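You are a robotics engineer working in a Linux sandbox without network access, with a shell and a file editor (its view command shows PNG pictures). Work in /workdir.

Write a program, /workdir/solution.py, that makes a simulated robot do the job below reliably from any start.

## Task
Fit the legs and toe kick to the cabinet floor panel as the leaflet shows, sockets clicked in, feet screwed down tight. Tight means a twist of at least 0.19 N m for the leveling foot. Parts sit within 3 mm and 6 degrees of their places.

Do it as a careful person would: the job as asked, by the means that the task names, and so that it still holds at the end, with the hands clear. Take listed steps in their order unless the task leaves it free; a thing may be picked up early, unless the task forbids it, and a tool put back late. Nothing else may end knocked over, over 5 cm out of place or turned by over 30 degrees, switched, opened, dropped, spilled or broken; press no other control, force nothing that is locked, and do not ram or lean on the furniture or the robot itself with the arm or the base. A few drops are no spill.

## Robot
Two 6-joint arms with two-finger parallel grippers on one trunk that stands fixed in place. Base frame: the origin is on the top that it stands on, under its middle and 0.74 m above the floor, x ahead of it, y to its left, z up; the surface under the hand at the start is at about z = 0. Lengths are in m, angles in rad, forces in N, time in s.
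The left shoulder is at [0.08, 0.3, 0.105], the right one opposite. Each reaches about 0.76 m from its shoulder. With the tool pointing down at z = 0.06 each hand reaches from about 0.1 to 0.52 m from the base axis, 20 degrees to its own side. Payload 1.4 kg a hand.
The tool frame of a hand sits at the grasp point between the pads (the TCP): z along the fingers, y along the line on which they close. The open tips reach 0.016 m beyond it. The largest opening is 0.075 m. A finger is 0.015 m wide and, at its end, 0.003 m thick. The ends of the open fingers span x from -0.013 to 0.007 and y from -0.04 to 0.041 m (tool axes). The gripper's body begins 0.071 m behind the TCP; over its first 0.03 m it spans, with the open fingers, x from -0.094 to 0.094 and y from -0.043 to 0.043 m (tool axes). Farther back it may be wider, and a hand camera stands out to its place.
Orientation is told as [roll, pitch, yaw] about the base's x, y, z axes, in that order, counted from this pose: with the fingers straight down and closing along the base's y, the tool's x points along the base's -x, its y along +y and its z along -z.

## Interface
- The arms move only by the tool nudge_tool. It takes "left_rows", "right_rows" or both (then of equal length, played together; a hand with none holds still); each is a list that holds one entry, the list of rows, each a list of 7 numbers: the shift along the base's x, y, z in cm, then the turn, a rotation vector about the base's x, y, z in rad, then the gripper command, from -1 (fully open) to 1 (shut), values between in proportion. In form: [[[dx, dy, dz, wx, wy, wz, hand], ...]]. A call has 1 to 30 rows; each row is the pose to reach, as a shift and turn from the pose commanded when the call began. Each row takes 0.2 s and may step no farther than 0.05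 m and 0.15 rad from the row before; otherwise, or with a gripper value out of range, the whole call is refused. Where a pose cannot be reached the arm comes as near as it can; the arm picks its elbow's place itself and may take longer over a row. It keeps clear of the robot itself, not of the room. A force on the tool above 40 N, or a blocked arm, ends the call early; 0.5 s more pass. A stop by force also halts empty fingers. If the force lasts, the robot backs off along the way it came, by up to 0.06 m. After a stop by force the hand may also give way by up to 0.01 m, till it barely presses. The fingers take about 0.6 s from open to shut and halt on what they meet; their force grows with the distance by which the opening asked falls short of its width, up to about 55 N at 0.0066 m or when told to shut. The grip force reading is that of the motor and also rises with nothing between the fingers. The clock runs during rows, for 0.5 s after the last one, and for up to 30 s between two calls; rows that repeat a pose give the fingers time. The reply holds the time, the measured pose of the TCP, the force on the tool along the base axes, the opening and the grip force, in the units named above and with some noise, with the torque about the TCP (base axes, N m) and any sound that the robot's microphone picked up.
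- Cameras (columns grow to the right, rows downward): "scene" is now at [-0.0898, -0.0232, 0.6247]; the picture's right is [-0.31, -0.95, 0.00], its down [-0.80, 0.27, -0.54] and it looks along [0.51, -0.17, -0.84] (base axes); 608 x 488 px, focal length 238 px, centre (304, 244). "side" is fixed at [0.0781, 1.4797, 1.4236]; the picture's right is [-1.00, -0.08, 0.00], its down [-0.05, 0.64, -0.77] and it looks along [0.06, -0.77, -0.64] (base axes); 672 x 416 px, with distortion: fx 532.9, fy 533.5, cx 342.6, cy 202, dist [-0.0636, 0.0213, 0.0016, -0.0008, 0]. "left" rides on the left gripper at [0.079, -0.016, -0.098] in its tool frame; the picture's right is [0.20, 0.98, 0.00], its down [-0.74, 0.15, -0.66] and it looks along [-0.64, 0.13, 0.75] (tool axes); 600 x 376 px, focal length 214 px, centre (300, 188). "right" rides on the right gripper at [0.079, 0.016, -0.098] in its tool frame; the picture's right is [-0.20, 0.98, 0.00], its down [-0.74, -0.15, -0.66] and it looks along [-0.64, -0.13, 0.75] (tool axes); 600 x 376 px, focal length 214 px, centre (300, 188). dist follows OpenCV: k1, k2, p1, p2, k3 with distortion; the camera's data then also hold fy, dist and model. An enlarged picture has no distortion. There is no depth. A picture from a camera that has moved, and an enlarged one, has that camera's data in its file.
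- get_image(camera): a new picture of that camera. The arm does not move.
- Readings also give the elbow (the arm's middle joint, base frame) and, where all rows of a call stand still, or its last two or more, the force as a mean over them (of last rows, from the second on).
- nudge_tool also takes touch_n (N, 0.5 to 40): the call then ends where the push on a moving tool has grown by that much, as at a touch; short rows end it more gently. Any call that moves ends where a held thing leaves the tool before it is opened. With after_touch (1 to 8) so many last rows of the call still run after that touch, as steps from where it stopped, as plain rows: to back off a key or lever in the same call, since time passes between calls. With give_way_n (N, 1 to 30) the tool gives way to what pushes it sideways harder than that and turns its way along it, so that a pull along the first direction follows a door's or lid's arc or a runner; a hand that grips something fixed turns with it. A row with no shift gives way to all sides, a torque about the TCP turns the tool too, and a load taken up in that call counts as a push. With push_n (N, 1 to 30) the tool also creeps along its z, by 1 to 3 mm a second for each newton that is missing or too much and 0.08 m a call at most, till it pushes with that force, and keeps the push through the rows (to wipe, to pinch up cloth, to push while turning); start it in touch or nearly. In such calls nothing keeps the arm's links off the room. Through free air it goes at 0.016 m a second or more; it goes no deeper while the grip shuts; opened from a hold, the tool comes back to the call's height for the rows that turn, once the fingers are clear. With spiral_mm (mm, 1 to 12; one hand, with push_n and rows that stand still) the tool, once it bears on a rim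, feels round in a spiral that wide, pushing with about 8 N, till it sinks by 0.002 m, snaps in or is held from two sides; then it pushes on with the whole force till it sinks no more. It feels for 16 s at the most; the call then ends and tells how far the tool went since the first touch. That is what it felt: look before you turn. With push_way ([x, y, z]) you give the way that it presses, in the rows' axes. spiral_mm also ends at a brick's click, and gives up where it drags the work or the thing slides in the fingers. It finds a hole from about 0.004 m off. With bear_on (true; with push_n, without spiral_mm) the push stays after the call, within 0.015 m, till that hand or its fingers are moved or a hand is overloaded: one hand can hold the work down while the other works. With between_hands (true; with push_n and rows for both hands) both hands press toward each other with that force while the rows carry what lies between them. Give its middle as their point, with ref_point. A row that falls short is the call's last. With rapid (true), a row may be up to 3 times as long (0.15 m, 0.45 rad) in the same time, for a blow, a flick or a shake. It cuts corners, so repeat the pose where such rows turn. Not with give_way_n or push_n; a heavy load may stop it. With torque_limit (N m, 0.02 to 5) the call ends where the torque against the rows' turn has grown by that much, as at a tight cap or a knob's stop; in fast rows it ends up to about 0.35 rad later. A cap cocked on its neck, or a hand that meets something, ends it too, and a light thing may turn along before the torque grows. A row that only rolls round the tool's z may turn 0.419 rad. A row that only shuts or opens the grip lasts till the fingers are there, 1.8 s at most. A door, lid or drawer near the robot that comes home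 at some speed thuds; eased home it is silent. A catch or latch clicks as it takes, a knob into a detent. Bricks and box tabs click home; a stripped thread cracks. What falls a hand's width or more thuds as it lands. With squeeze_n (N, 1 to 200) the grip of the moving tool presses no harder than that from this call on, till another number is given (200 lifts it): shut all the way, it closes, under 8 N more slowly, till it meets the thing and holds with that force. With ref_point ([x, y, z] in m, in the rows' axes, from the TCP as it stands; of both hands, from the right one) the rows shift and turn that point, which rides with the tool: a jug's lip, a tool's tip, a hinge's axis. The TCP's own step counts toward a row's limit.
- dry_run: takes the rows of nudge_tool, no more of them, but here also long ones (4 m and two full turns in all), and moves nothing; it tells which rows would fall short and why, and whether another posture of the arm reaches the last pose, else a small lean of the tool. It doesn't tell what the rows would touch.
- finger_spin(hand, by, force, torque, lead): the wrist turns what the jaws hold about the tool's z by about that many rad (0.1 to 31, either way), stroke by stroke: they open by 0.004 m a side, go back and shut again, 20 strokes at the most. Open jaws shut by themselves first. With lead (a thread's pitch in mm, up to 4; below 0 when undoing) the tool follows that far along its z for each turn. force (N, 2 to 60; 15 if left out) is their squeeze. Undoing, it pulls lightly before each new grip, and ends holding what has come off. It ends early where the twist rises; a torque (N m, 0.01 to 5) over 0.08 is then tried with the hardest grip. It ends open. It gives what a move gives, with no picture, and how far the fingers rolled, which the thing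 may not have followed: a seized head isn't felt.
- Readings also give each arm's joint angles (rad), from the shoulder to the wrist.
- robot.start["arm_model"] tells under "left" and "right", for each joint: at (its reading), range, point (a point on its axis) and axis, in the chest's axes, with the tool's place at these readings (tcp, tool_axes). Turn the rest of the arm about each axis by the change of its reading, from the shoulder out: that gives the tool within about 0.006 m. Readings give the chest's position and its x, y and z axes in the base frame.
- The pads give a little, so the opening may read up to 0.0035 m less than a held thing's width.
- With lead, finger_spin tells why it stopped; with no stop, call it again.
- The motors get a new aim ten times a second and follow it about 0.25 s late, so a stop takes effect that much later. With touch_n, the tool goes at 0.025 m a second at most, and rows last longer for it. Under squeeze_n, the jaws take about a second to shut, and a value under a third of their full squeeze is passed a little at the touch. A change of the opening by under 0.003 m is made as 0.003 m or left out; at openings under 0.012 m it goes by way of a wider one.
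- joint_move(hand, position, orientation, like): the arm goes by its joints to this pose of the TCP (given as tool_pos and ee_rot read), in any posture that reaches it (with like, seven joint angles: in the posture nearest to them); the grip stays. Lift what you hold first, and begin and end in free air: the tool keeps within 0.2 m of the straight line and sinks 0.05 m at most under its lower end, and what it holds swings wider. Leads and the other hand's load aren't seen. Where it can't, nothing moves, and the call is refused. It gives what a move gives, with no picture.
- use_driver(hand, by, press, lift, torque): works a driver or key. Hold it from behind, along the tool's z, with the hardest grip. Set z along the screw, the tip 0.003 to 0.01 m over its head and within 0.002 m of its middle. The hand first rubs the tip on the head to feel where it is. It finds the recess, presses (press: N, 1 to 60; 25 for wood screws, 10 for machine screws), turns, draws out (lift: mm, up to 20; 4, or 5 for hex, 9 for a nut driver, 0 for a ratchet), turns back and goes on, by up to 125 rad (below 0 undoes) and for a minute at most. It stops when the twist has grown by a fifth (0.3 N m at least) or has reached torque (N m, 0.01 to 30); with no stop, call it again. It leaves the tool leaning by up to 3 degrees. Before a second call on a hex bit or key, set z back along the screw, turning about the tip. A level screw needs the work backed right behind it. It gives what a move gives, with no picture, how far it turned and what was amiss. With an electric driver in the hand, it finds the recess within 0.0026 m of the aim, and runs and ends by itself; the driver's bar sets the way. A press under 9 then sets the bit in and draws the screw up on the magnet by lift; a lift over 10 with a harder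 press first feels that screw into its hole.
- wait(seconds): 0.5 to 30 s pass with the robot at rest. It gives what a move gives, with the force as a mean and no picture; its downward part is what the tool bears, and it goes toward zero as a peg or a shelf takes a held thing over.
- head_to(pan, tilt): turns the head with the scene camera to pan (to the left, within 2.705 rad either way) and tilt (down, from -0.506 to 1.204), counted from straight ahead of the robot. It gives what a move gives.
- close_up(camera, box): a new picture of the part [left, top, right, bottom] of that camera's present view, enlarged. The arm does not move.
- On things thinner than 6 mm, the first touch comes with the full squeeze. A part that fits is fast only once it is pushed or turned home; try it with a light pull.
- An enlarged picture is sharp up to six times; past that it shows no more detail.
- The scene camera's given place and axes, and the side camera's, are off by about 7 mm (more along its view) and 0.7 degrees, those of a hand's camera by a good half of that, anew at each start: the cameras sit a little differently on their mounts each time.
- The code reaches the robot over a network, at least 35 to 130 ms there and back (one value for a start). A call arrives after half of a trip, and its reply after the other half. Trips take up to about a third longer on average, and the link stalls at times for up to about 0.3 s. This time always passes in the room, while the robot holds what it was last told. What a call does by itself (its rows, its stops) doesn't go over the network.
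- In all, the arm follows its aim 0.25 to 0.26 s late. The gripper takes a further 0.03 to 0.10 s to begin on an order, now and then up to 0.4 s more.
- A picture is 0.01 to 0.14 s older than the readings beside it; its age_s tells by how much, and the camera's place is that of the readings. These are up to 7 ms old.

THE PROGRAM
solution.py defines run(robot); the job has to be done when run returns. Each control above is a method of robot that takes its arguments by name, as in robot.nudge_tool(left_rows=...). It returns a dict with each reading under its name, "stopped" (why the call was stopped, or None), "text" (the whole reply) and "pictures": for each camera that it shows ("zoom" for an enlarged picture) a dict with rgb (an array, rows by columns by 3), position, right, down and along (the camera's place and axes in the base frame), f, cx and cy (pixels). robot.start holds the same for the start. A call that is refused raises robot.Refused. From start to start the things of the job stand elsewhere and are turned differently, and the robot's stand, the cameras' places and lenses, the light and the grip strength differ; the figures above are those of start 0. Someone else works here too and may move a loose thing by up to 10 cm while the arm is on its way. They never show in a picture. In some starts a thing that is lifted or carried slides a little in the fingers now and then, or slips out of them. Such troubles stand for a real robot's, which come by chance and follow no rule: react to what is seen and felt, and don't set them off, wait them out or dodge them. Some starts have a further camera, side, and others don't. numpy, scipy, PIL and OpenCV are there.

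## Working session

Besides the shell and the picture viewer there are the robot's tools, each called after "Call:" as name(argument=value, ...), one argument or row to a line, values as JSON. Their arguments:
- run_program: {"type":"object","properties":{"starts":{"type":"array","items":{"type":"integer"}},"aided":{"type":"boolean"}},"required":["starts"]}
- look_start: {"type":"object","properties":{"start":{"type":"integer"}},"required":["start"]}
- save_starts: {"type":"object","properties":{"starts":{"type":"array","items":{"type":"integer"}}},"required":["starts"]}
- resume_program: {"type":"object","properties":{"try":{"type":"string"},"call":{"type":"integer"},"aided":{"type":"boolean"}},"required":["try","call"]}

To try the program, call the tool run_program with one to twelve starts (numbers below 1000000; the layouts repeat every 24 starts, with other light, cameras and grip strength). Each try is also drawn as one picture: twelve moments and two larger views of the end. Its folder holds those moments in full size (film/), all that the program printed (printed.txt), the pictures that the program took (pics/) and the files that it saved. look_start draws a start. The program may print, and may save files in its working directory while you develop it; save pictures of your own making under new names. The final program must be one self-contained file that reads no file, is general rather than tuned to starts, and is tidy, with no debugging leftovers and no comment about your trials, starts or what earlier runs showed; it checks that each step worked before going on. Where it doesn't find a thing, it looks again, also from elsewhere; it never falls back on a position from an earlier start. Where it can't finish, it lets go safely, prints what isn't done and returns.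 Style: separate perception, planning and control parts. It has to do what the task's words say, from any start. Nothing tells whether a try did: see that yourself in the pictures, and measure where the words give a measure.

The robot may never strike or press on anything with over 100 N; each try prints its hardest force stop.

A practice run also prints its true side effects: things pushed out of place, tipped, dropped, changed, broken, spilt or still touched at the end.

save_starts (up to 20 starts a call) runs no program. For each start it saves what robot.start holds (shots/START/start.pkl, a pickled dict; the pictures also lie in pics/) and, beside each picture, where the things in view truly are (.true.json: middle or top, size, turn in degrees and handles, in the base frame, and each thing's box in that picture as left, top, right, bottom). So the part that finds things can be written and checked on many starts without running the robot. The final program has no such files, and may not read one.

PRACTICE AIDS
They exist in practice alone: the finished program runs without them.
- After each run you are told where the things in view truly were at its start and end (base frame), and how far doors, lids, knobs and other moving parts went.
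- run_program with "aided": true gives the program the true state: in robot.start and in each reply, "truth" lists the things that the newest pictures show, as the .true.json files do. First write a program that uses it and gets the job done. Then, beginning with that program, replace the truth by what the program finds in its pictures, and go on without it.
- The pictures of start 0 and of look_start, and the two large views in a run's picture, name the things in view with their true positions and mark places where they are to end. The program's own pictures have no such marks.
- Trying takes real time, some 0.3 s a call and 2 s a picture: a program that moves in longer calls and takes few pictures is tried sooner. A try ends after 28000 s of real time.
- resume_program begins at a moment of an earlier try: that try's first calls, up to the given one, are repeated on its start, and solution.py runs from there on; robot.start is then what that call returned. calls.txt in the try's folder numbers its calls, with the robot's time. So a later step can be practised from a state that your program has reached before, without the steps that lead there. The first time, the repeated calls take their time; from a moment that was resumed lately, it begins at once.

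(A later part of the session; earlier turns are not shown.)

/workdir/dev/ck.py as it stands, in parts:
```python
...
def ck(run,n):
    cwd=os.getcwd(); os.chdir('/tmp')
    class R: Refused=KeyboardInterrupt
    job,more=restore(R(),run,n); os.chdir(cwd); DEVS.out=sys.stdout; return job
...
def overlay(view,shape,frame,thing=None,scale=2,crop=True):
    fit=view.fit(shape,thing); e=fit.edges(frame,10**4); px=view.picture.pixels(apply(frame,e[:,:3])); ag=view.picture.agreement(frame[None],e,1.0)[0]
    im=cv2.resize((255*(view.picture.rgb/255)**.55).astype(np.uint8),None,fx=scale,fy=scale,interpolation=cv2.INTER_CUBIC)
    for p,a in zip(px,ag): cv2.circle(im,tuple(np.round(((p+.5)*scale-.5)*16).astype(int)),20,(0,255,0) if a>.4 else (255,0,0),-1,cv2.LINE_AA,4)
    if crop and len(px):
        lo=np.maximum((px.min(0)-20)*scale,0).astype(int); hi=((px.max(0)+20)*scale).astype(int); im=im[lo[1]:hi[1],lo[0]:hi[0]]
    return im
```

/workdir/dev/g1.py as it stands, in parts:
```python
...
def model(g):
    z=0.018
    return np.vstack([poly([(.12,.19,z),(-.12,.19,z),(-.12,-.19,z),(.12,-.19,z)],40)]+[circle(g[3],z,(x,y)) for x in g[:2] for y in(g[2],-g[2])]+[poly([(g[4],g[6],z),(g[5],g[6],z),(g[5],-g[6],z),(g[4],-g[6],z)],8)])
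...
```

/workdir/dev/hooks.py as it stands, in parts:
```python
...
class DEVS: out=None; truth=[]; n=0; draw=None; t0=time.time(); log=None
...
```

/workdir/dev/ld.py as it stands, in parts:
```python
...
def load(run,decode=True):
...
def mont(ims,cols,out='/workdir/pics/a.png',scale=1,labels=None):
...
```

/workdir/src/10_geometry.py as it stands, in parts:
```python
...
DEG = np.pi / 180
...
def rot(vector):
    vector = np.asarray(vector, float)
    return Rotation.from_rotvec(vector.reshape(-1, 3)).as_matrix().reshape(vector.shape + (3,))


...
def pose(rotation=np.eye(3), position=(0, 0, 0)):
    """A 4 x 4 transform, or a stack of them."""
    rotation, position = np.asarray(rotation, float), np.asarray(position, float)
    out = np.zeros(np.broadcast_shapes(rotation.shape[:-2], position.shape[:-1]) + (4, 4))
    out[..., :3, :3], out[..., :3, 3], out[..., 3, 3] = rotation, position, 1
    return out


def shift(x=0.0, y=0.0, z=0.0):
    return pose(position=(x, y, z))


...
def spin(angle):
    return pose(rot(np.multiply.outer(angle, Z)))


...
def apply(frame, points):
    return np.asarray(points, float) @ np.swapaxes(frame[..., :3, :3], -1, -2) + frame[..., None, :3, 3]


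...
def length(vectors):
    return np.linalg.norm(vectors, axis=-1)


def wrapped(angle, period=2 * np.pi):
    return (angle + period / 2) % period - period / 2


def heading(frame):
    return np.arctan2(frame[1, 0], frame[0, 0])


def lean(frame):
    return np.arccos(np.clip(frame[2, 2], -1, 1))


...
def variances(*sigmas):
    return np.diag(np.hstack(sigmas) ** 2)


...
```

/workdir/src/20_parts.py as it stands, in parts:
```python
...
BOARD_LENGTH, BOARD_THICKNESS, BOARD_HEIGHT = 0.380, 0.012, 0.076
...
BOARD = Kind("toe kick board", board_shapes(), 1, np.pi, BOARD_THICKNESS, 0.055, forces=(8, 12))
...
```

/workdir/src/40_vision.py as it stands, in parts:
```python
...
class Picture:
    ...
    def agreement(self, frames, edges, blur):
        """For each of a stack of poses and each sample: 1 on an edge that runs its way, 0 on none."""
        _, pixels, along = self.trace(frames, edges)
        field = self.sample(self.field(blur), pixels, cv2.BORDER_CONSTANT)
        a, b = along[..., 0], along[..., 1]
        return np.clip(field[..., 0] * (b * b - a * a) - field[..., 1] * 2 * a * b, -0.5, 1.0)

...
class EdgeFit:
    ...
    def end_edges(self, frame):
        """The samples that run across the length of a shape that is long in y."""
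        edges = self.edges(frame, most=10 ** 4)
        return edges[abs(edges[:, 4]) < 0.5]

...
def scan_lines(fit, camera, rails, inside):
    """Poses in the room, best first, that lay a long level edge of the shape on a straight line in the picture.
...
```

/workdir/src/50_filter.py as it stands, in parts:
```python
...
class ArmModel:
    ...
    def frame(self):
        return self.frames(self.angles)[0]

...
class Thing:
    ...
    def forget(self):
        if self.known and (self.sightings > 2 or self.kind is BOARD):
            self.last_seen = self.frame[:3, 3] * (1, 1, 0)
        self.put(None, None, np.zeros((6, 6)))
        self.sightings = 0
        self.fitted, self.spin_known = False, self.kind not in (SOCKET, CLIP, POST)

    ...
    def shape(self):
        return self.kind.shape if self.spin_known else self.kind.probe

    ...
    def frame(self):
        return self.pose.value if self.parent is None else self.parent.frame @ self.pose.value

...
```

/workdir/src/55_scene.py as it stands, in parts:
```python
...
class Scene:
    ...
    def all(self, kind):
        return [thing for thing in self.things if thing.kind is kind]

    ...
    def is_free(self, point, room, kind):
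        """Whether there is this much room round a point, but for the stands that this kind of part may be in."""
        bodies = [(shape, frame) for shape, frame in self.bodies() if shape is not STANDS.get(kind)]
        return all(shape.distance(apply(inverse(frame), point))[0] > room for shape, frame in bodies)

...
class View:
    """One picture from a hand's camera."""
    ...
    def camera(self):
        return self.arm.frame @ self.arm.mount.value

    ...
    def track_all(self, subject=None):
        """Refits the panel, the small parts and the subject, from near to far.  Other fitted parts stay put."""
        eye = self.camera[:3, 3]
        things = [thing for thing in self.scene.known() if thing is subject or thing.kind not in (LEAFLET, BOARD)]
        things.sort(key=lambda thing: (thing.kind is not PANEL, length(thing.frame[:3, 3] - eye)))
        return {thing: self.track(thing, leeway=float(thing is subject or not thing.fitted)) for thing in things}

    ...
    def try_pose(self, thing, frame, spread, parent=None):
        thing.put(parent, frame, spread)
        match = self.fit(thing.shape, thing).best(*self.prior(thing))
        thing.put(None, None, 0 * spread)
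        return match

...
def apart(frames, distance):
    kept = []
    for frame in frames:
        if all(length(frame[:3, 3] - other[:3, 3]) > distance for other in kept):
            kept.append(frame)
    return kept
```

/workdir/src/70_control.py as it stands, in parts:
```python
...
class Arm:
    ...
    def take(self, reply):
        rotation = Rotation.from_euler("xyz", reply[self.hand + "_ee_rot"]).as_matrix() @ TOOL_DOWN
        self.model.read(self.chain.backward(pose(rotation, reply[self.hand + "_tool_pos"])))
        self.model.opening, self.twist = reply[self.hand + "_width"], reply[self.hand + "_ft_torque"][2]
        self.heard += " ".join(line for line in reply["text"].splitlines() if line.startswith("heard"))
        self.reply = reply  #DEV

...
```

Call:
resume_program(
  try="085_start240",
  call=429,
  aided=true,
)

```text
start 240: the program ran to its end; ended at 786 s after 42 calls; force stops 0; side effects: none; picture: runs/089_start240/film.png
truly, at the start (base frame, m): leg post middle [0.21, -0.425, 0.057], turned -90.0 degrees; leg post middle [0.28, -0.425, 0.057], turned -90.0 degrees; leg post middle [0.35, -0.425, 0.057], turned -90.0 degrees; leg post middle [0.42, -0.425, 0.057], turned -90.0 degrees; kick board clip middle [0.378, 0.135, 0.015], turned -83.0 degrees; kick board clip middle [0.415, 0.277, 0.015], turned -80.0 degrees; toe kick board middle [0.365, 0.08, 0.042], turned 0.0 degrees; leg socket middle [0.184, 0.14, 0.019], turned -96.0 degrees; leveling foot middle [0.099, -0.442, 0.02], turned -119.0 degrees; leg socket middle [0.146, 0.218, 0.019], turned -83.0 degrees; leveling foot middle [0.138, -0.596, 0.02], turned -50.0 degrees; leg socket middle [0.268, 0.155, 0.019], turned -68.0 degrees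; leveling foot middle [0.275, -0.509, 0.02], turned -80.0 degrees; leg socket middle [0.248, 0.296, 0.019], turned -22.0 degrees; leveling foot middle [0.387, -0.517, 0.02], turned -59.0 degrees; screw box middle [0.358, -0.891, 0.238], turned -86.0 degrees
truly, at the end (base frame, m): leg post middle [0.225, -0.305, 0.075], turned -91.0 degrees; leg post middle [0.225, -0.037, 0.076], turned -32.0 degrees; leg post middle [0.355, -0.304, 0.075], turned -90.0 degrees; leg post middle [0.355, -0.035, 0.075], turned -29.0 degrees; kick board clip middle [0.369, -0.304, 0.037], turned -90.0 degrees; kick board clip middle [0.369, -0.034, 0.037], turned -90.0 degrees; toe kick board middle [0.352, 0.035, 0.039], turned 8.0 degrees; leg socket middle [0.355, -0.305, 0.027], turned 150.0 degrees; leveling foot middle [0.099, -0.442, 0.02], turned -119.0 degrees; leg socket middle [0.225, -0.305, 0.027], turned -151.0 degrees; leveling foot middle [0.138, -0.596, 0.02], turned -50.0 degrees; leg socket middle [0.225, -0.035, 0.027], turned -92.0 degrees; leveling foot middle [0.275, -0.509, 0.02], turned -80.0 degrees; leg socket middle [0.355, -0.035, 0.027], turned -150.0 degrees; leveling foot middle [0.387, -0.517, 0.02], turned -59.0 degrees; cabinet floor panel middle [0.3, -0.17, 0.009], turned -90.0 degrees
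let fall at 0.08 [358  80  55] -82
[{'centre': [0.352, 0.035, 0.039], 'size': [0.38, 0.012, 0.076], 'yaw': 8.0, 'tilt': 51, 'foot_top_z': [0.005, 0.074]}] False
```

Call:
resume_program(
  try="085_start240",
  call=429,
  aided=true,
)

```text
start 240: the program ran to its end; ended at 771 s after 41 calls; force stops 0; side effects: none; picture: runs/090_start240/film.png
truly, at the start (base frame, m): leg post middle [0.21, -0.425, 0.057], turned -90.0 degrees; leg post middle [0.28, -0.425, 0.057], turned -90.0 degrees; leg post middle [0.35, -0.425, 0.057], turned -90.0 degrees; leg post middle [0.42, -0.425, 0.057], turned -90.0 degrees; kick board clip middle [0.378, 0.135, 0.015], turned -83.0 degrees; kick board clip middle [0.415, 0.277, 0.015], turned -80.0 degrees; toe kick board middle [0.365, 0.08, 0.042], turned 0.0 degrees; leg socket middle [0.184, 0.14, 0.019], turned -96.0 degrees; leveling foot middle [0.099, -0.442, 0.02], turned -119.0 degrees; leg socket middle [0.146, 0.218, 0.019], turned -83.0 degrees; leveling foot middle [0.138, -0.596, 0.02], turned -50.0 degrees; leg socket middle [0.268, 0.155, 0.019], turned -68.0 degrees; leveling foot middle [0.275, -0.509, 0.02], turned -80.0 degrees; leg socket middle [0.248, 0.296, 0.019], turned -22.0 degrees; leveling foot middle [0.387, -0.517, 0.02], turned -59.0 degrees; screw box middle [0.358, -0.891, 0.238], turned -86.0 degrees
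truly, at the end (base frame, m): leg post middle [0.227, -0.307, 0.076], turned -91.0 degrees; leg post middle [0.225, -0.035, 0.075], turned -32.0 degrees; leg post middle [0.355, -0.304, 0.075], turned -90.0 degrees; leg post middle [0.355, -0.035, 0.075], turned -29.0 degrees; kick board clip middle [0.369, -0.304, 0.037], turned -90.0 degrees; kick board clip middle [0.369, -0.034, 0.037], turned -90.0 degrees; toe kick board middle [0.252, -0.219, 0.053], turned 46.0 degrees; leg socket middle [0.355, -0.305, 0.027], turned 150.0 degrees; leveling foot middle [0.099, -0.442, 0.02], turned -119.0 degrees; leg socket middle [0.225, -0.305, 0.027], turned -151.0 degrees; leveling foot middle [0.138, -0.596, 0.02], turned -50.0 degrees; leg socket middle [0.225, -0.035, 0.027], turned -92.0 degrees; leveling foot middle [0.275, -0.509, 0.02], turned -80.0 degrees; leg socket middle [0.355, -0.035, 0.027], turned -150.0 degrees; leveling foot middle [0.387, -0.517, 0.02], turned -59.0 degrees; cabinet floor panel middle [0.3, -0.17, 0.009], turned -90.0 degrees
let fall at 0.62 [ 305 -215  161] -36
[{'centre': [0.252, -0.219, 0.053], 'size': [0.38, 0.012, 0.076], 'yaw': 46.0, 'tilt': 32, 'foot_top_z': [0.018, 0.089]}] False
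```

Call:
resume_program(
  try="085_start240",
  call=429,
  aided=true,
)

```text
start 240: the program ran to its end; ended at 765 s after 36 calls; force stops 0; side effects: none; picture: runs/091_start240/film.png
truly, at the start (base frame, m): leg post middle [0.21, -0.425, 0.057], turned -90.0 degrees; leg post middle [0.28, -0.425, 0.057], turned -90.0 degrees; leg post middle [0.35, -0.425, 0.057], turned -90.0 degrees; leg post middle [0.42, -0.425, 0.057], turned -90.0 degrees; kick board clip middle [0.378, 0.135, 0.015], turned -83.0 degrees; kick board clip middle [0.415, 0.277, 0.015], turned -80.0 degrees; toe kick board middle [0.365, 0.08, 0.042], turned 0.0 degrees; leg socket middle [0.184, 0.14, 0.019], turned -96.0 degrees; leveling foot middle [0.099, -0.442, 0.02], turned -119.0 degrees; leg socket middle [0.146, 0.218, 0.019], turned -83.0 degrees; leveling foot middle [0.138, -0.596, 0.02], turned -50.0 degrees; leg socket middle [0.268, 0.155, 0.019], turned -68.0 degrees; leveling foot middle [0.275, -0.509, 0.02], turned -80.0 degrees; leg socket middle [0.248, 0.296, 0.019], turned -22.0 degrees; leveling foot middle [0.387, -0.517, 0.02], turned -59.0 degrees; screw box middle [0.358, -0.891, 0.238], turned -86.0 degrees
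truly, at the end (base frame, m): leg post middle [0.225, -0.305, 0.075], turned -91.0 degrees; leg post middle [0.225, -0.035, 0.075], turned -32.0 degrees; leg post middle [0.355, -0.304, 0.075], turned -90.0 degrees; leg post middle [0.355, -0.035, 0.075], turned -29.0 degrees; kick board clip middle [0.369, -0.304, 0.037], turned -90.0 degrees; kick board clip middle [0.369, -0.034, 0.037], turned -90.0 degrees; toe kick board middle [0.27, 0.075, 0.025], turned 26.0 degrees; leg socket middle [0.355, -0.305, 0.027], turned 150.0 degrees; leveling foot middle [0.099, -0.442, 0.02], turned -119.0 degrees; leg socket middle [0.225, -0.305, 0.027], turned -151.0 degrees; leveling foot middle [0.138, -0.596, 0.02], turned -50.0 degrees; leg socket middle [0.225, -0.035, 0.027], turned -92.0 degrees; leveling foot middle [0.275, -0.509, 0.02], turned -80.0 degrees; leg socket middle [0.355, -0.035, 0.027], turned -150.0 degrees; leveling foot middle [0.387, -0.517, 0.02], turned -59.0 degrees; cabinet floor panel middle [0.3, -0.17, 0.009], turned -90.0 degrees
let fall at 0.29 [293  28 165] -71
[{'centre': [0.27, 0.075, 0.025], 'size': [0.38, 0.012, 0.076], 'yaw': 26.0, 'tilt': 87, 'foot_top_z': [0.0, 0.05]}] False
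```

Call:
resume_program(
  try="085_start240",
  call=429,
  aided=true,
)

```text
start 240: the program ran to its end; ended at 766 s after 37 calls; force stops 0; side effects: none; picture: runs/092_start240/film.png
truly, at the start (base frame, m): leg post middle [0.21, -0.425, 0.057], turned -90.0 degrees; leg post middle [0.28, -0.425, 0.057], turned -90.0 degrees; leg post middle [0.35, -0.425, 0.057], turned -90.0 degrees; leg post middle [0.42, -0.425, 0.057], turned -90.0 degrees; kick board clip middle [0.378, 0.135, 0.015], turned -83.0 degrees; kick board clip middle [0.415, 0.277, 0.015], turned -80.0 degrees; toe kick board middle [0.365, 0.08, 0.042], turned 0.0 degrees; leg socket middle [0.184, 0.14, 0.019], turned -96.0 degrees; leveling foot middle [0.099, -0.442, 0.02], turned -119.0 degrees; leg socket middle [0.146, 0.218, 0.019], turned -83.0 degrees; leveling foot middle [0.138, -0.596, 0.02], turned -50.0 degrees; leg socket middle [0.268, 0.155, 0.019], turned -68.0 degrees; leveling foot middle [0.275, -0.509, 0.02], turned -80.0 degrees; leg socket middle [0.248, 0.296, 0.019], turned -22.0 degrees; leveling foot middle [0.387, -0.517, 0.02], turned -59.0 degrees; screw box middle [0.358, -0.891, 0.238], turned -86.0 degrees
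truly, at the end (base frame, m): leg post middle [0.225, -0.305, 0.075], turned -90.0 degrees; leg post middle [0.224, -0.035, 0.075], turned -32.0 degrees; leg post middle [0.357, -0.304, 0.076], turned -90.0 degrees; leg post middle [0.354, -0.035, 0.075], turned -29.0 degrees; kick board clip middle [0.37, -0.305, 0.037], turned -92.0 degrees; kick board clip middle [0.368, -0.034, 0.037], turned -90.0 degrees; toe kick board middle [0.48, -0.234, 0.02], turned 97.0 degrees; leg socket middle [0.355, -0.304, 0.028], turned 150.0 degrees; leveling foot middle [0.099, -0.442, 0.02], turned -119.0 degrees; leg socket middle [0.225, -0.305, 0.027], turned -150.0 degrees; leveling foot middle [0.138, -0.596, 0.02], turned -50.0 degrees; leg socket middle [0.224, -0.035, 0.027], turned -92.0 degrees; leveling foot middle [0.275, -0.509, 0.02], turned -80.0 degrees; leg socket middle [0.354, -0.034, 0.027], turned -149.0 degrees; leveling foot middle [0.387, -0.517, 0.02], turned -59.0 degrees; cabinet floor panel middle [0.299, -0.17, 0.009], turned -90.0 degrees
let fall at 0.83 [ 430 -215  165] -24
[{'centre': [0.48, -0.234, 0.02], 'size': [0.38, 0.012, 0.076], 'yaw': 97.0, 'tilt': 67, 'foot_top_z': [0.0, 0.041]}] False
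```

Call:
resume_program(
  try="085_start240",
  call=429,
  aided=true,
)

```text
start 240: the program ran to its end; ended at 767 s after 40 calls; force stops 0; side effects: none; picture: runs/093_start240/film.png
truly, at the start (base frame, m): leg post middle [0.21, -0.425, 0.057], turned -90.0 degrees; leg post middle [0.28, -0.425, 0.057], turned -90.0 degrees; leg post middle [0.35, -0.425, 0.057], turned -90.0 degrees; leg post middle [0.42, -0.425, 0.057], turned -90.0 degrees; kick board clip middle [0.378, 0.135, 0.015], turned -83.0 degrees; kick board clip middle [0.415, 0.277, 0.015], turned -80.0 degrees; toe kick board middle [0.365, 0.08, 0.042], turned 0.0 degrees; leg socket middle [0.184, 0.14, 0.019], turned -96.0 degrees; leveling foot middle [0.099, -0.442, 0.02], turned -119.0 degrees; leg socket middle [0.146, 0.218, 0.019], turned -83.0 degrees; leveling foot middle [0.138, -0.596, 0.02], turned -50.0 degrees; leg socket middle [0.268, 0.155, 0.019], turned -68.0 degrees; leveling foot middle [0.275, -0.509, 0.02], turned -80.0 degrees; leg socket middle [0.248, 0.296, 0.019], turned -22.0 degrees; leveling foot middle [0.387, -0.517, 0.02], turned -59.0 degrees; screw box middle [0.358, -0.891, 0.238], turned -86.0 degrees
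truly, at the end (base frame, m): leg post middle [0.225, -0.305, 0.075], turned -91.0 degrees; leg post middle [0.225, -0.035, 0.075], turned -32.0 degrees; leg post middle [0.355, -0.304, 0.075], turned -90.0 degrees; leg post middle [0.355, -0.034, 0.075], turned -30.0 degrees; kick board clip middle [0.369, -0.304, 0.037], turned -90.0 degrees; kick board clip middle [0.369, -0.035, 0.037], turned -95.0 degrees; toe kick board middle [0.287, -0.069, 0.024], turned 85.0 degrees; leg socket middle [0.355, -0.305, 0.027], turned 150.0 degrees; leveling foot middle [0.099, -0.442, 0.02], turned -119.0 degrees; leg socket middle [0.225, -0.305, 0.027], turned -151.0 degrees; leveling foot middle [0.138, -0.596, 0.02], turned -50.0 degrees; leg socket middle [0.225, -0.035, 0.027], turned -92.0 degrees; leveling foot middle [0.275, -0.509, 0.02], turned -80.0 degrees; leg socket middle [0.355, -0.035, 0.027], turned -150.0 degrees; leveling foot middle [0.387, -0.517, 0.02], turned -59.0 degrees; cabinet floor panel middle [0.3, -0.17, 0.009], turned -90.0 degrees
let fall at 0.5 [320 -66 225] -27
[{'centre': [0.287, -0.069, 0.024], 'size': [0.38, 0.012, 0.076], 'yaw': 85.0, 'tilt': 90, 'foot_top_z': [0.018, 0.03]}] False
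```

```bash
cd /workdir && sed -n 1,135p src/10_geometry.py | grep -E '^def |^class |^    def |^[A-Z]' | tr '\n' ';' | cut -c1-1500; sed -n 135,225p src/10_geometry.py; cat dev/ld.py; for r in runs/08[6-9]_* runs/09[0-3]_*; do echo $r $(ls $r | grep ck_) $(grep PATH $r/out.txt | cut -c1-150); done
```

```text
Perception fits edge models of the parts to the hand cameras' pictures and feeds one Kalman filter;Control moves the arms and makes each joint by sight and feel.;MM = 0.001;DEG = np.pi / 180;X, Y, Z = np.eye(3);TOOL_DOWN = np.diag([-1.0, 1.0, -1.0]);HANDS = ("left", "right");MAX_OPENING = 0.075;class Setback(Exception):;class DeadEnd(Setback):;class Stopped(Setback):;def rot(vector):;def rotvec(matrix):;def pose(rotation=np.eye(3), position=(0, 0, 0)):;def shift(x=0.0, y=0.0, z=0.0):;def raised(frames, height):;def spin(angle):;def inverse(frame):;def apply(frame, points):;def nudged(frame, step):;def difference(to, start):;def length(vectors):;def wrapped(angle, period=2 * np.pi):;def heading(frame):;def lean(frame):;def nearest_rotation(matrix):;def variances(*sigmas):;def ring(radius, z, count=32, centre=(0, 0)):;def circle_edge(radius, z, count=32, centre=(0, 0)):;def line_edge(start, end, spacing=4 * MM):;def loop_edge(corners, spacing=4 * MM):;
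    return np.vstack([line_edge(corners[i - 1], corners[i], spacing) for i in range(len(corners))])


def rectangle(x0, x1, y0, y1, z):
    return np.array([(x0, y0, z), (x1, y0, z), (x1, y1, z), (x0, y1, z)])


class Solid:
    """A convex body, for telling what hides what."""

    def __init__(self, corners):
        self.corners = np.asarray(corners, float)
        self.planes = np.unique(np.round(ConvexHull(self.corners).equations, 6), axis=0)

    def hides(self, eye, points, margin):
        """Which of the sight lines from the eye to the points pass through the body, grown by the margin."""
        normals = self.planes[:, :3]
        outside = normals @ eye + self.planes[:, 3] - margin
        rate = (points - eye) @ normals.T
        crossing = -outside / np.where(np.abs(rate) < 1e-12, 1e-12, rate)
        enter = np.where(rate < 0, crossing, 0).max(axis=1)
        leave = np.where(rate >= 0, crossing, 1).min(axis=1)
        return np.maximum(enter, 0) < np.minimum(leave, 1)

    def distance(self, points):
        return (points @ self.planes[:, :3].T + self.planes[:, 3]).max(axis=-1)


class Cylinder(Solid):
    def __init__(self, radius, low, high):
        super().__init__(np.vstack([ring(radius, low, 24), ring(radius, high, 24)]))
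        self.radius, self.low, self.high = radius, low, high

    def distance(self, points):
        side = np.hypot(points[..., 0], points[..., 1]) - self.radius
        end = np.maximum(self.low - points[..., 2], points[..., 2] - self.high)
        return np.hypot(np.maximum(side, 0), np.maximum(end, 0)) + np.minimum(np.maximum(side, end), 0)

    def outline(self, eye):
        """The two straight edges of the side, as seen from the eye."""
        spread = np.arccos(min(1.0, self.radius / max(np.hypot(eye[0], eye[1]), 1e-6)))
        angles = np.arctan2(eye[1], eye[0]) + np.array([-spread, spread])
        feet = self.radius * np.c_[np.cos(angles), np.sin(angles)]
        return np.vstack([line_edge((*foot, self.low), (*foot, self.high), 3 * MM) for foot in feet])

    def skin(self):
        heights = np.linspace(self.low, self.high, 2 + int((self.high - self.low) / 0.02))
        return np.vstack([ring(self.radius, z, 10) for z in heights])


class Box(Solid):
    def __init__(self, x0, x1, y0, y1, z0, z1):
        super().__init__(np.vstack([rectangle(x0, x1, y0, y1, z0), rectangle(x0, x1, y0, y1, z1)]))
        self.low, self.high = np.array([x0, y0, z0]), np.array([x1, y1, z1])

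    def distance(self, points):
        beyond = np.maximum(self.low - points, points - self.high)
        return length(np.maximum(beyond, 0)) + np.minimum(beyond.max(axis=-1), 0)

    def edges(self, spacing=4 * MM):
        uprights = [line_edge(a, b, spacing) for a, b in zip(self.corners[:4], self.corners[4:])]
        return np.vstack([loop_edge(self.corners[:4], spacing), loop_edge(self.corners[4:], spacing)] + uprights)

    def skin(self):
        return np.vstack([self.corners, self.edges(0.015)[:, :3]])


class Shape:
    """A part's solids and the edges that show in a picture, in the part's own frame."""

    def __init__(self, solids, edges=(), outlined=()):
        self.solids, self.edges, self.outlined = solids, np.vstack([np.zeros((0, 6)), *edges]), outlined
        self.corners = np.vstack([self.edges[:, :3]] + [solid.corners for solid in solids])
        self.middle = (self.corners.min(axis=0) + self.corners.max(axis=0)) / 2
        self.radius = length(self.corners - self.middle).max()

    def hides(self, eye, points, margin):
        hidden = np.zeros(len(points), bool)
        for solid in self.solids:
            hidden |= solid.hides(eye, points, margin)
        return hidden

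    def edges_from(self, eye):
        edges = np.vstack([self.edges] + [cylinder.outline(eye) for cylinder in self.outlined])
        return edges[~self.hides(eye, edges[:, :3], -0.1 * MM)]

    def distance(self, points):
        return np.min([solid.distance(points) for solid in self.solids], axis=0)

    def skin(self):
        return np.vstack([solid.skin() for solid in self.solids])
import pickle, cv2, numpy as np, glob
np.set_printoptions(precision=4,suppress=True,linewidth=160)
def load(run,decode=True):
    out=[]; f=open(glob.glob(f'/workdir/runs/{run}/log.pkl')[0],'rb')
    while True:
        try: e=pickle.load(f)
        except Exception: break
        if decode:
            for p in e[3]['pictures'].values(): p['rgb']=cv2.imdecode(p['rgb'],1)
        out.append(e)
    return out
def mont(ims,cols,out='/workdir/pics/a.png',scale=1,labels=None):
    ims=[cv2.resize(i,None,fx=scale,fy=scale,interpolation=cv2.INTER_AREA if scale<1 else cv2.INTER_CUBIC) for i in ims]
    ims=[i if i.ndim==3 else np.dstack([i]*3) for i in ims]
    h=max(i.shape[0] for i in ims); w=max(i.shape[1] for i in ims)
    W=np.zeros((h*((len(ims)+cols-1)//cols),w*cols,3),np.uint8)
    for j,i in enumerate(ims):
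        W[j//cols*h:j//cols*h+i.shape[0],j%cols*w:j%cols*w+i.shape[1]]=i
        if labels: cv2.putText(W,str(labels[j]),(j%cols*w+3,j//cols*h+14),0,0.5,(255,255,0),1)
    cv2.imwrite(out,W[...,::-1])
runs/086_start240 ck_449.pkl [446 35s] PATH 4 20 4 [[333, 102, 157], [387, -55, 176], [471, -145, 157], [417, -160, 71]]
runs/087_start240 ck_451.pkl [448 28s] PATH 3 21 16 [[318, 45, 220], [462, -29, 191], [417, -160, 71]]
runs/088_start240 ck_449.pkl [446 29s] PATH 4 18 8 [[344, 98, 170], [411, -129, 187], [445, -131, 85], [417, -160, 71]]
runs/089_start240 ck_454.pkl [451 54s] PATH 4 16 1 [[283, 59, 157], [358, -69, 220], [446, -153, 122], [417, -160, 71]]
runs/090_start240 ck_454.pkl [451 39s] PATH 6 28 17 [[280, 124, 151], [343, -128, 193], [263, -198, 169], [410, -241, 181], [483, -175, 107], [417, -160, 71]]
runs/091_start240 ck_451.pkl [448 40s] PATH 5 25 7 [[273, 66, 147], [325, -24, 246], [457, -153, 120], [452, -167, 95], [417, -160, 71]]
runs/092_start240 ck_449.pkl [446 28s] PATH 4 23 19 [[267, 164, 214], [425, -216, 182], [457, -207, 130], [417, -160, 71]]
runs/093_start240 ck_453.pkl [450 32s] PATH 4 24 12 [[226, 51, 140], [321, -72, 241], [411, 13, 151], [417, -160, 71]]
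```

```bash
cd /workdir/dev && cat > fb.py <<'E'
from ck import *
import time
RUNS={'085_start240':449,'086_start240':449,'087_start240':451,'088_start240':449,'089_start240':454,'090_start240':454,'091_start240':451,'092_start240':449,'093_start240':453}
def rail(tilt,floor):
    rest = pose(rot(tilt * Y), (floor + abs(np.sin(tilt)) * BOARD_THICKNESS / 2) * Z)
    edge = apply(rest, BOARD_HEIGHT * Z - BOARD_THICKNESS / 2 * X)[0]
    return shift(-edge[0]) @ rest, edge[2]
def views(run):
    n=RUNS[run]; job=ck(run,467 if run[:3]=='085' else n); DEVS.out=open('/dev/null','w'); L=load(run); sc=job.scene
    for e in L:
        if e[3].get('truth'): T=[t for t in e[3]['truth'] if t['name']==BOARD.name] or None; truth=T[0] if T else locals().get('truth')
    if run[:3]=='085': truth={'centre':[.343,.037,.041],'yaw':8,'tilt':-1}
    else: 
        for a in job.arms.values():
            if a.load: a.load.dropped_at=a.model.frame[:2,3]; a.load.forget(); a.load=job.carry=None
    for e in L:
        if e[0]<=n or e[0]>n+24: continue
        if e[1] in('nudge_tool','joint_move'): [a.take(e[3]) for a in job.arms.values()]
        if e[1]=='get_image':
            h=e[2]['camera']; v=View(sc,h,e[3]['pictures'][h]); v.track_all(); yield e[0],job,v,truth
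if __name__=='__main__':
  ims=[]; labs=[]
  for run in sys.argv[1:] or RUNS:
    for n,job,v,truth in views(run):
        sc=job.scene; b=sc.board; t0=time.time()
        rails=[rail(t*DEG,f) for t in range(10,91,10) for f in (0.002,0.018)]
        fit=v.fit(b.shape)
        inside=lambda p: length(p[:2]-b.dropped_at)<0.3
        fr=scan_lines(fit,v.camera,rails,inside); t1=time.time()
        fr=[f for f in fr[:200] if all(sc.is_free(p,0.0,BOARD) for p in apply(f,b.shape.middle+np.outer(np.linspace(-.17,.17,7),Y)))]
        fr=apart(fr,0.02)[:5]; res=[]
        for f in fr:
            sp=variances(0.01,0.01,0.006,0,0,2.5*DEG); sp[3:,3:]+=np.outer(f[:3,1],f[:3,1])*(6*DEG)**2; c=np.cross(f[:3,1],Z); sp[3:,3:]+=np.outer(c,c)*(2.5*DEG)**2
            m=v.try_pose(b,f,sp)
            if m: res.append((m.quality,m))
        res.sort(key=lambda r:-r[0]); s=''
        for q,m in res[:2]:
            W=v.camera@m.frame; c=apply(W,b.shape.middle)[0]; ends=fit.end_edges(m.frame); ea=v.picture.agreement(m.frame[None],ends,1.0).mean() if len(ends) else 0
            s+=' | q %.2f n %d e %d %.2f d %.2f err %s yaw %.0f tilt %.0f/%s'%(q,m.count,len(ends),ea,length(m.frame[:3,3]),np.round(1e3*(c-truth['centre'])).astype(int),wrapped(heading(W@spin(np.pi/2))/DEG-truth['yaw'],180),lean(W)/DEG,truth['tilt'])
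        print(run[:3],n,'%.0f+%.0fs'%(t1-t0,time.time()-t1),s,flush=True)
        ims.append(overlay(v,b.shape,res[0][1].frame,scale=1,crop=False) if res else v.picture.rgb.astype(np.uint8)); labs.append(run[:3]+' %d'%n)
  mont(ims,6,scale=0.5,labels=labs,out='/workdir/pics/fb_%s.png'%sys.argv[1][:3])
E
(python fb.py 085_start240 086_start240 087_start240 088_start240 089_start240 > /tmp/fb1.txt 2>&1 &) ; python fb.py 090_start240 091_start240 092_start240 093_start240 > /tmp/fb2.txt 2>&1; sleep 45; cut -c1-170 /tmp/fb1.txt /tmp/fb2.txt
```

```text
085 454 1+1s  | q 0.82 n 213 e 19 0.91 d 0.32 err [20  8  0] yaw 2 tilt 44/-1 | q 0.82 n 213 e 20 0.86 d 0.32 err [14  8  2] yaw 2 tilt 43/-1
085 456 1+1s  | q 0.81 n 260 e 37 0.32 d 0.29 err [ 12   2 -10] yaw 2 tilt 54/-1 | q 0.81 n 260 e 37 0.32 d 0.29 err [ 12   2 -10] yaw 2 tilt 54/-1
085 458 1+1s  | q 0.76 n 231 e 57 0.63 d 0.40 err [15  7  0] yaw 2 tilt 48/-1 | q 0.76 n 231 e 57 0.62 d 0.39 err [15  7  0] yaw 2 tilt 48/-1
085 461 1+1s  | q 0.60 n 222 e 29 0.64 d 0.54 err [239  39   2] yaw 15 tilt 7/-1 | q 0.60 n 229 e 20 0.29 d 0.44 err [ 121 -217   -9] yaw -83 tilt 49/-1
085 464 1+1s  | q 0.91 n 125 e 0 0.00 d 0.35 err [-10   6   2] yaw 2 tilt 32/-1 | q 0.91 n 85 e 0 0.00 d 0.35 err [-65  -5  -2] yaw 2 tilt 38/-1
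085 467 1+1s  | q 0.88 n 260 e 62 0.81 d 0.40 err [15  8  0] yaw 2 tilt 44/-1 | q 0.87 n 260 e 62 0.81 d 0.40 err [15  9  0] yaw 2 tilt 44/-1
085 469 0+1s  | q 0.56 n 246 e 21 0.82 d 0.34 err [-142   -9   -9] yaw 3 tilt 35/-1 | q 0.53 n 260 e 44 0.22 d 0.45 err [-34 210  12] yaw -7 tilt 26/-1
085 472 1+1s  | q 0.89 n 189 e 24 0.90 d 0.31 err [14  9  2] yaw 2 tilt 44/-1 | q 0.89 n 190 e 25 0.90 d 0.31 err [15  9  2] yaw 2 tilt 44/-1
086 453 1+1s  | q 0.89 n 203 e 22 0.82 d 0.36 err [12  8  1] yaw 2 tilt 46/47 | q 0.89 n 202 e 22 0.82 d 0.36 err [11  9  2] yaw 2 tilt 47/47
086 455 1+2s  | q 0.88 n 260 e 59 0.71 d 0.34 err [14  7 -1] yaw 1 tilt 47/47 | q 0.85 n 260 e 55 0.41 d 0.37 err [ 18   4 -44] yaw 1 tilt 84/47
086 457 0+1s  | q 0.56 n 260 e 47 0.26 d 0.47 err [-115 -274   -7] yaw 73 tilt 86/47 | q 0.50 n 260 e 45 0.38 d 0.36 err [-88  12 -13] yaw 1 tilt 28/47
086 459 1+1s  | q 0.91 n 148 e 8 0.32 d 0.28 err [-103  -34    9] yaw 2 tilt 45/47 | q 0.47 n 56 e 36 0.43 d 0.44 err [185  73  -6] yaw -16 tilt 24/47
086 462 0+1s  | q 0.78 n 197 e 20 0.70 d 0.47 err [ 25  35 -20] yaw -1 tilt 49/47 | q 0.72 n 233 e 37 0.60 d 0.49 err [ 59  43 -19] yaw 1 tilt 49/47
086 464 1+1s  | q 0.67 n 260 e 13 0.78 d 0.72 err [  4 322 -22] yaw -18 tilt 69/47 | q 0.66 n 260 e 1 0.73 d 0.67 err [  6 280  -6] yaw -18 tilt 69/47
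087 455 1+1s  | q 0.83 n 156 e 19 0.76 d 0.37 err [14 12  2] yaw 2 tilt 46/46
087 458 1+1s  | q 0.87 n 243 e 40 0.65 d 0.42 err [15 11  2] yaw 3 tilt 32/46 | q 0.84 n 231 e 42 0.63 d 0.41 err [15 11  1] yaw 2 tilt 45/46
087 460 1+1s  | q 0.89 n 258 e 32 0.84 d 0.41 err [16 11  1] yaw 2 tilt 44/46 | q 0.89 n 259 e 33 0.74 d 0.41 err [18 11  0] yaw 2 tilt 40/46
087 462 1+1s  | q 0.92 n 260 e 44 0.82 d 0.35 err [15 11  1] yaw 2 tilt 45/46 | q 0.91 n 260 e 44 0.83 d 0.35 err [15 11  1] yaw 2 tilt 46/46
087 464 1+1s  | q 0.88 n 175 e 22 0.73 d 0.48 err [28 23 -6] yaw 2 tilt 37/46 | q 0.85 n 182 e 22 0.82 d 0.46 err [10 22  3] yaw -4 tilt 40/46
087 466 1+1s  | q 0.81 n 260 e 55 0.62 d 0.44 err [16 10  3] yaw 1 tilt 47/46 | q 0.80 n 260 e 56 0.59 d 0.44 err [16 10  3] yaw 2 tilt 33/46
088 453 1+1s  | q 0.81 n 260 e 44 0.81 d 0.27 err [14  6  0] yaw 2 tilt 89/91 | q 0.81 n 260 e 44 0.81 d 0.30 err [14  6  0] yaw 2 tilt 91/91
088 455 1+1s  | q 0.66 n 229 e 37 0.46 d 0.38 err [ -89 -217   19] yaw 10 tilt 9/91 | q 0.63 n 260 e 60 0.12 d 0.38 err [-138 -217  -11] yaw 10 tilt 98/91
088 457 1+1s  | q 0.82 n 260 e 36 0.88 d 0.35 err [14  6  0] yaw 2 tilt 91/91 | q 0.81 n 260 e 36 0.88 d 0.31 err [14  5  0] yaw 2 tilt 89/91
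088 459 1+1s  | q 0.85 n 176 e 22 0.78 d 0.30 err [15  7 -1] yaw 2 tilt 89/91 | q 0.85 n 177 e 22 0.78 d 0.34 err [15  8 -1] yaw 2 tilt 91/91
088 462 1+1s  | q 0.76 n 248 e 34 0.10 d 0.37 err [17  1 -9] yaw 3 tilt 61/91
088 465 1+1s  | q 0.85 n 212 e 44 0.70 d 0.38 err [ 22   4 -19] yaw 2 tilt 105/91 | q 0.83 n 241 e 44 0.68 d 0.37 err [15  6 -7] yaw 2 tilt 60/91
089 458 0+1s  | q 0.92 n 260 e 40 0.84 d 0.35 err [14 10  2] yaw 2 tilt 52/51 | q 0.91 n 260 e 40 0.83 d 0.35 err [14 10  2] yaw 2 tilt 52/51
089 460 0+1s  | q 0.62 n 235 e 3 0.96 d 0.42 err [239 250  12] yaw 82 tilt 31/51 | q 0.52 n 260 e 36 0.51 d 0.39 err [-97  47  -5] yaw 0 tilt 43/51
089 462 1+1s  | q 0.88 n 260 e 33 0.87 d 0.37 err [14  8  2] yaw 2 tilt 52/51 | q 0.86 n 260 e 33 0.42 d 0.37 err [ 15   4 -18] yaw 2 tilt 91/51
089 465 0+1s  | q 0.51 n 220 e 33 0.28 d 0.43 err [ 128 -268  -15] yaw -84 tilt 54/51 | q 0.50 n 260 e 36 0.35 d 0.74 err [240 304  -3] yaw -7 tilt 68/51
089 468 0+0s 
089 471 1+1s  | q 0.38 n 73 e 32 0.10 d 0.54 err [-277  247   -7] yaw -89 tilt 57/51 | q 0.20 n 11 e 6 0.03 d 0.68 err [-259  397  -32] yaw -76 tilt 90/51
090 457 1+1s  | q 0.86 n 229 e 22 0.76 d 0.29 err [23 10 -2] yaw 2 tilt 32/32 | q 0.84 n 190 e 21 0.74 d 0.30 err [30 19 -6] yaw 2 tilt 32/32
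090 459 1+2s  | q 0.78 n 257 e 17 0.17 d 0.26 err [37 17 -4] yaw 2 tilt 61/32 | q 0.76 n 248 e 22 0.26 d 0.27 err [29  9 -4] yaw 2 tilt 45/32
090 461 0+2s  | q 0.59 n 210 e 22 0.46 d 0.32 err [-40  33 -14] yaw 47 tilt 80/32 | q 0.41 n 260 e 46 0.21 d 0.31 err [-86 170  -3] yaw 46 tilt 36/32
090 464 0+1s  | q 0.57 n 79 e 0 0.00 d 0.41 err [-56 272 -38] yaw -42 tilt 78/32 | q 0.50 n 109 e 1 0.29 d 0.38 err [-68 304 -38] yaw -42 tilt 99/32
090 467 1+1s  | q 0.62 n 248 e 22 0.10 d 0.28 err [  17 -170  -19] yaw -44 tilt 68/32 | q 0.60 n 225 e 22 0.21 d 0.34 err [  33 -197  -34] yaw -44 tilt 72/32
090 470 1+1s  | q 0.55 n 224 e 37 0.24 d 0.44 err [175 282 -32] yaw -45 tilt 54/32 | q 0.55 n 209 e 38 0.45 d 0.54 err [234  42 -40] yaw 64 tilt 49/32
091 455 1+1s  | q 0.91 n 260 e 36 0.56 d 0.30 err [13  6 -3] yaw 1 tilt 98/87 | q 0.90 n 260 e 36 0.56 d 0.29 err [13  6 -3] yaw 1 tilt 82/87
091 457 1+1s  | q 0.85 n 157 e 22 0.27 d 0.32 err [  6 -19 -29] yaw 3 tilt 65/87 | q 0.83 n 158 e 22 0.85 d 0.32 err [11  2 -3] yaw 2 tilt 90/87
091 459 1+1s  | q 0.87 n 232 e 10 0.64 d 0.37 err [22 11 -5] yaw 2 tilt 79/87 | q 0.87 n 234 e 10 0.67 d 0.38 err [25 12 -6] yaw 2 tilt 100/87
091 461 1+1s  | q 0.87 n 217 e 22 0.82 d 0.32 err [17  7 -3] yaw 2 tilt 90/87 | q 0.87 n 217 e 22 0.83 d 0.28 err [16  7 -3] yaw 2 tilt 91/87
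091 463 0+1s  | q 0.89 n 211 e 22 0.79 d 0.34 err [19  5 -4] yaw 2 tilt 89/87 | q 0.89 n 211 e 22 0.78 d 0.29 err [18  5 -4] yaw 2 tilt 91/87
091 465 0+0s 
092 452 1+1s  | q 0.74 n 167 e 31 0.03 d 0.41 err [ 16 104  -8] yaw 2 tilt 54/67 | q 0.73 n 201 e 15 0.20 d 0.35 err [-8 24 22] yaw 2 tilt 40/67
092 455 0+1s  | q 0.73 n 195 e 15 0.16 d 0.71 err [ -19 -223   36] yaw 86 tilt 17/67 | q 0.54 n 260 e 28 0.08 d 0.59 err [-31 -42  11] yaw 2 tilt 36/67
092 457 1+1s  | q 0.63 n 112 e 44 0.34 d 0.44 err [-62 315   1] yaw 85 tilt 89/67 | q 0.60 n 101 e 33 0.10 d 0.45 err [-57 308 -10] yaw 83 tilt 93/67
092 460 1+1s  | q 0.82 n 166 e 33 0.80 d 0.39 err [16 11  3] yaw -0 tilt 68/67 | q 0.82 n 169 e 33 0.81 d 0.39 err [19 11  2] yaw 1 tilt 67/67
092 463 0+0s 
092 466 1+1s  | q 0.78 n 158 e 15 0.89 d 0.38 err [17 11  4] yaw 1 tilt 68/67 | q 0.78 n 170 e 12 0.02 d 0.37 err [-12  29  17] yaw 1 tilt 33/67
093 456 1+1s  | q 0.88 n 161 e 19 0.85 d 0.35 err [16  5  1] yaw 1 tilt 90/90 | q 0.88 n 161 e 19 0.85 d 0.35 err [16  5  1] yaw 1 tilt 89/90
093 458 1+1s  | q 0.91 n 123 e 22 0.88 d 0.25 err [16  7  0] yaw 1 tilt 90/90 | q 0.91 n 132 e 22 0.88 d 0.26 err [16  7  0] yaw 1 tilt 90/90
093 460 1+1s  | q 0.81 n 252 e 33 0.83 d 0.32 err [16  6  1] yaw 1 tilt 90/90 | q 0.81 n 252 e 33 0.83 d 0.28 err [16  6  1] yaw 1 tilt 90/90
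093 463 1+1s  | q 0.83 n 260 e 44 0.76 d 0.37 err [17  8  1] yaw 1 tilt 90/90 | q 0.83 n 260 e 44 0.76 d 0.41 err [16  8  1] yaw 1 tilt 90/90
093 466 1+1s  | q 0.86 n 160 e 24 0.73 d 0.36 err [17  7 -2] yaw 1 tilt 91/90 | q 0.78 n 186 e 8 0.03 d 0.32 err [  3 -29   6] yaw 1 tilt 51/90
093 469 1+1s  | q 0.74 n 215 e 44 0.73 d 0.54 err [ 185 -100    8] yaw 18 tilt 51/90 | q 0.63 n 203 e 44 0.41 d 0.52 err [179 -83   9] yaw 22 tilt 51/90
```

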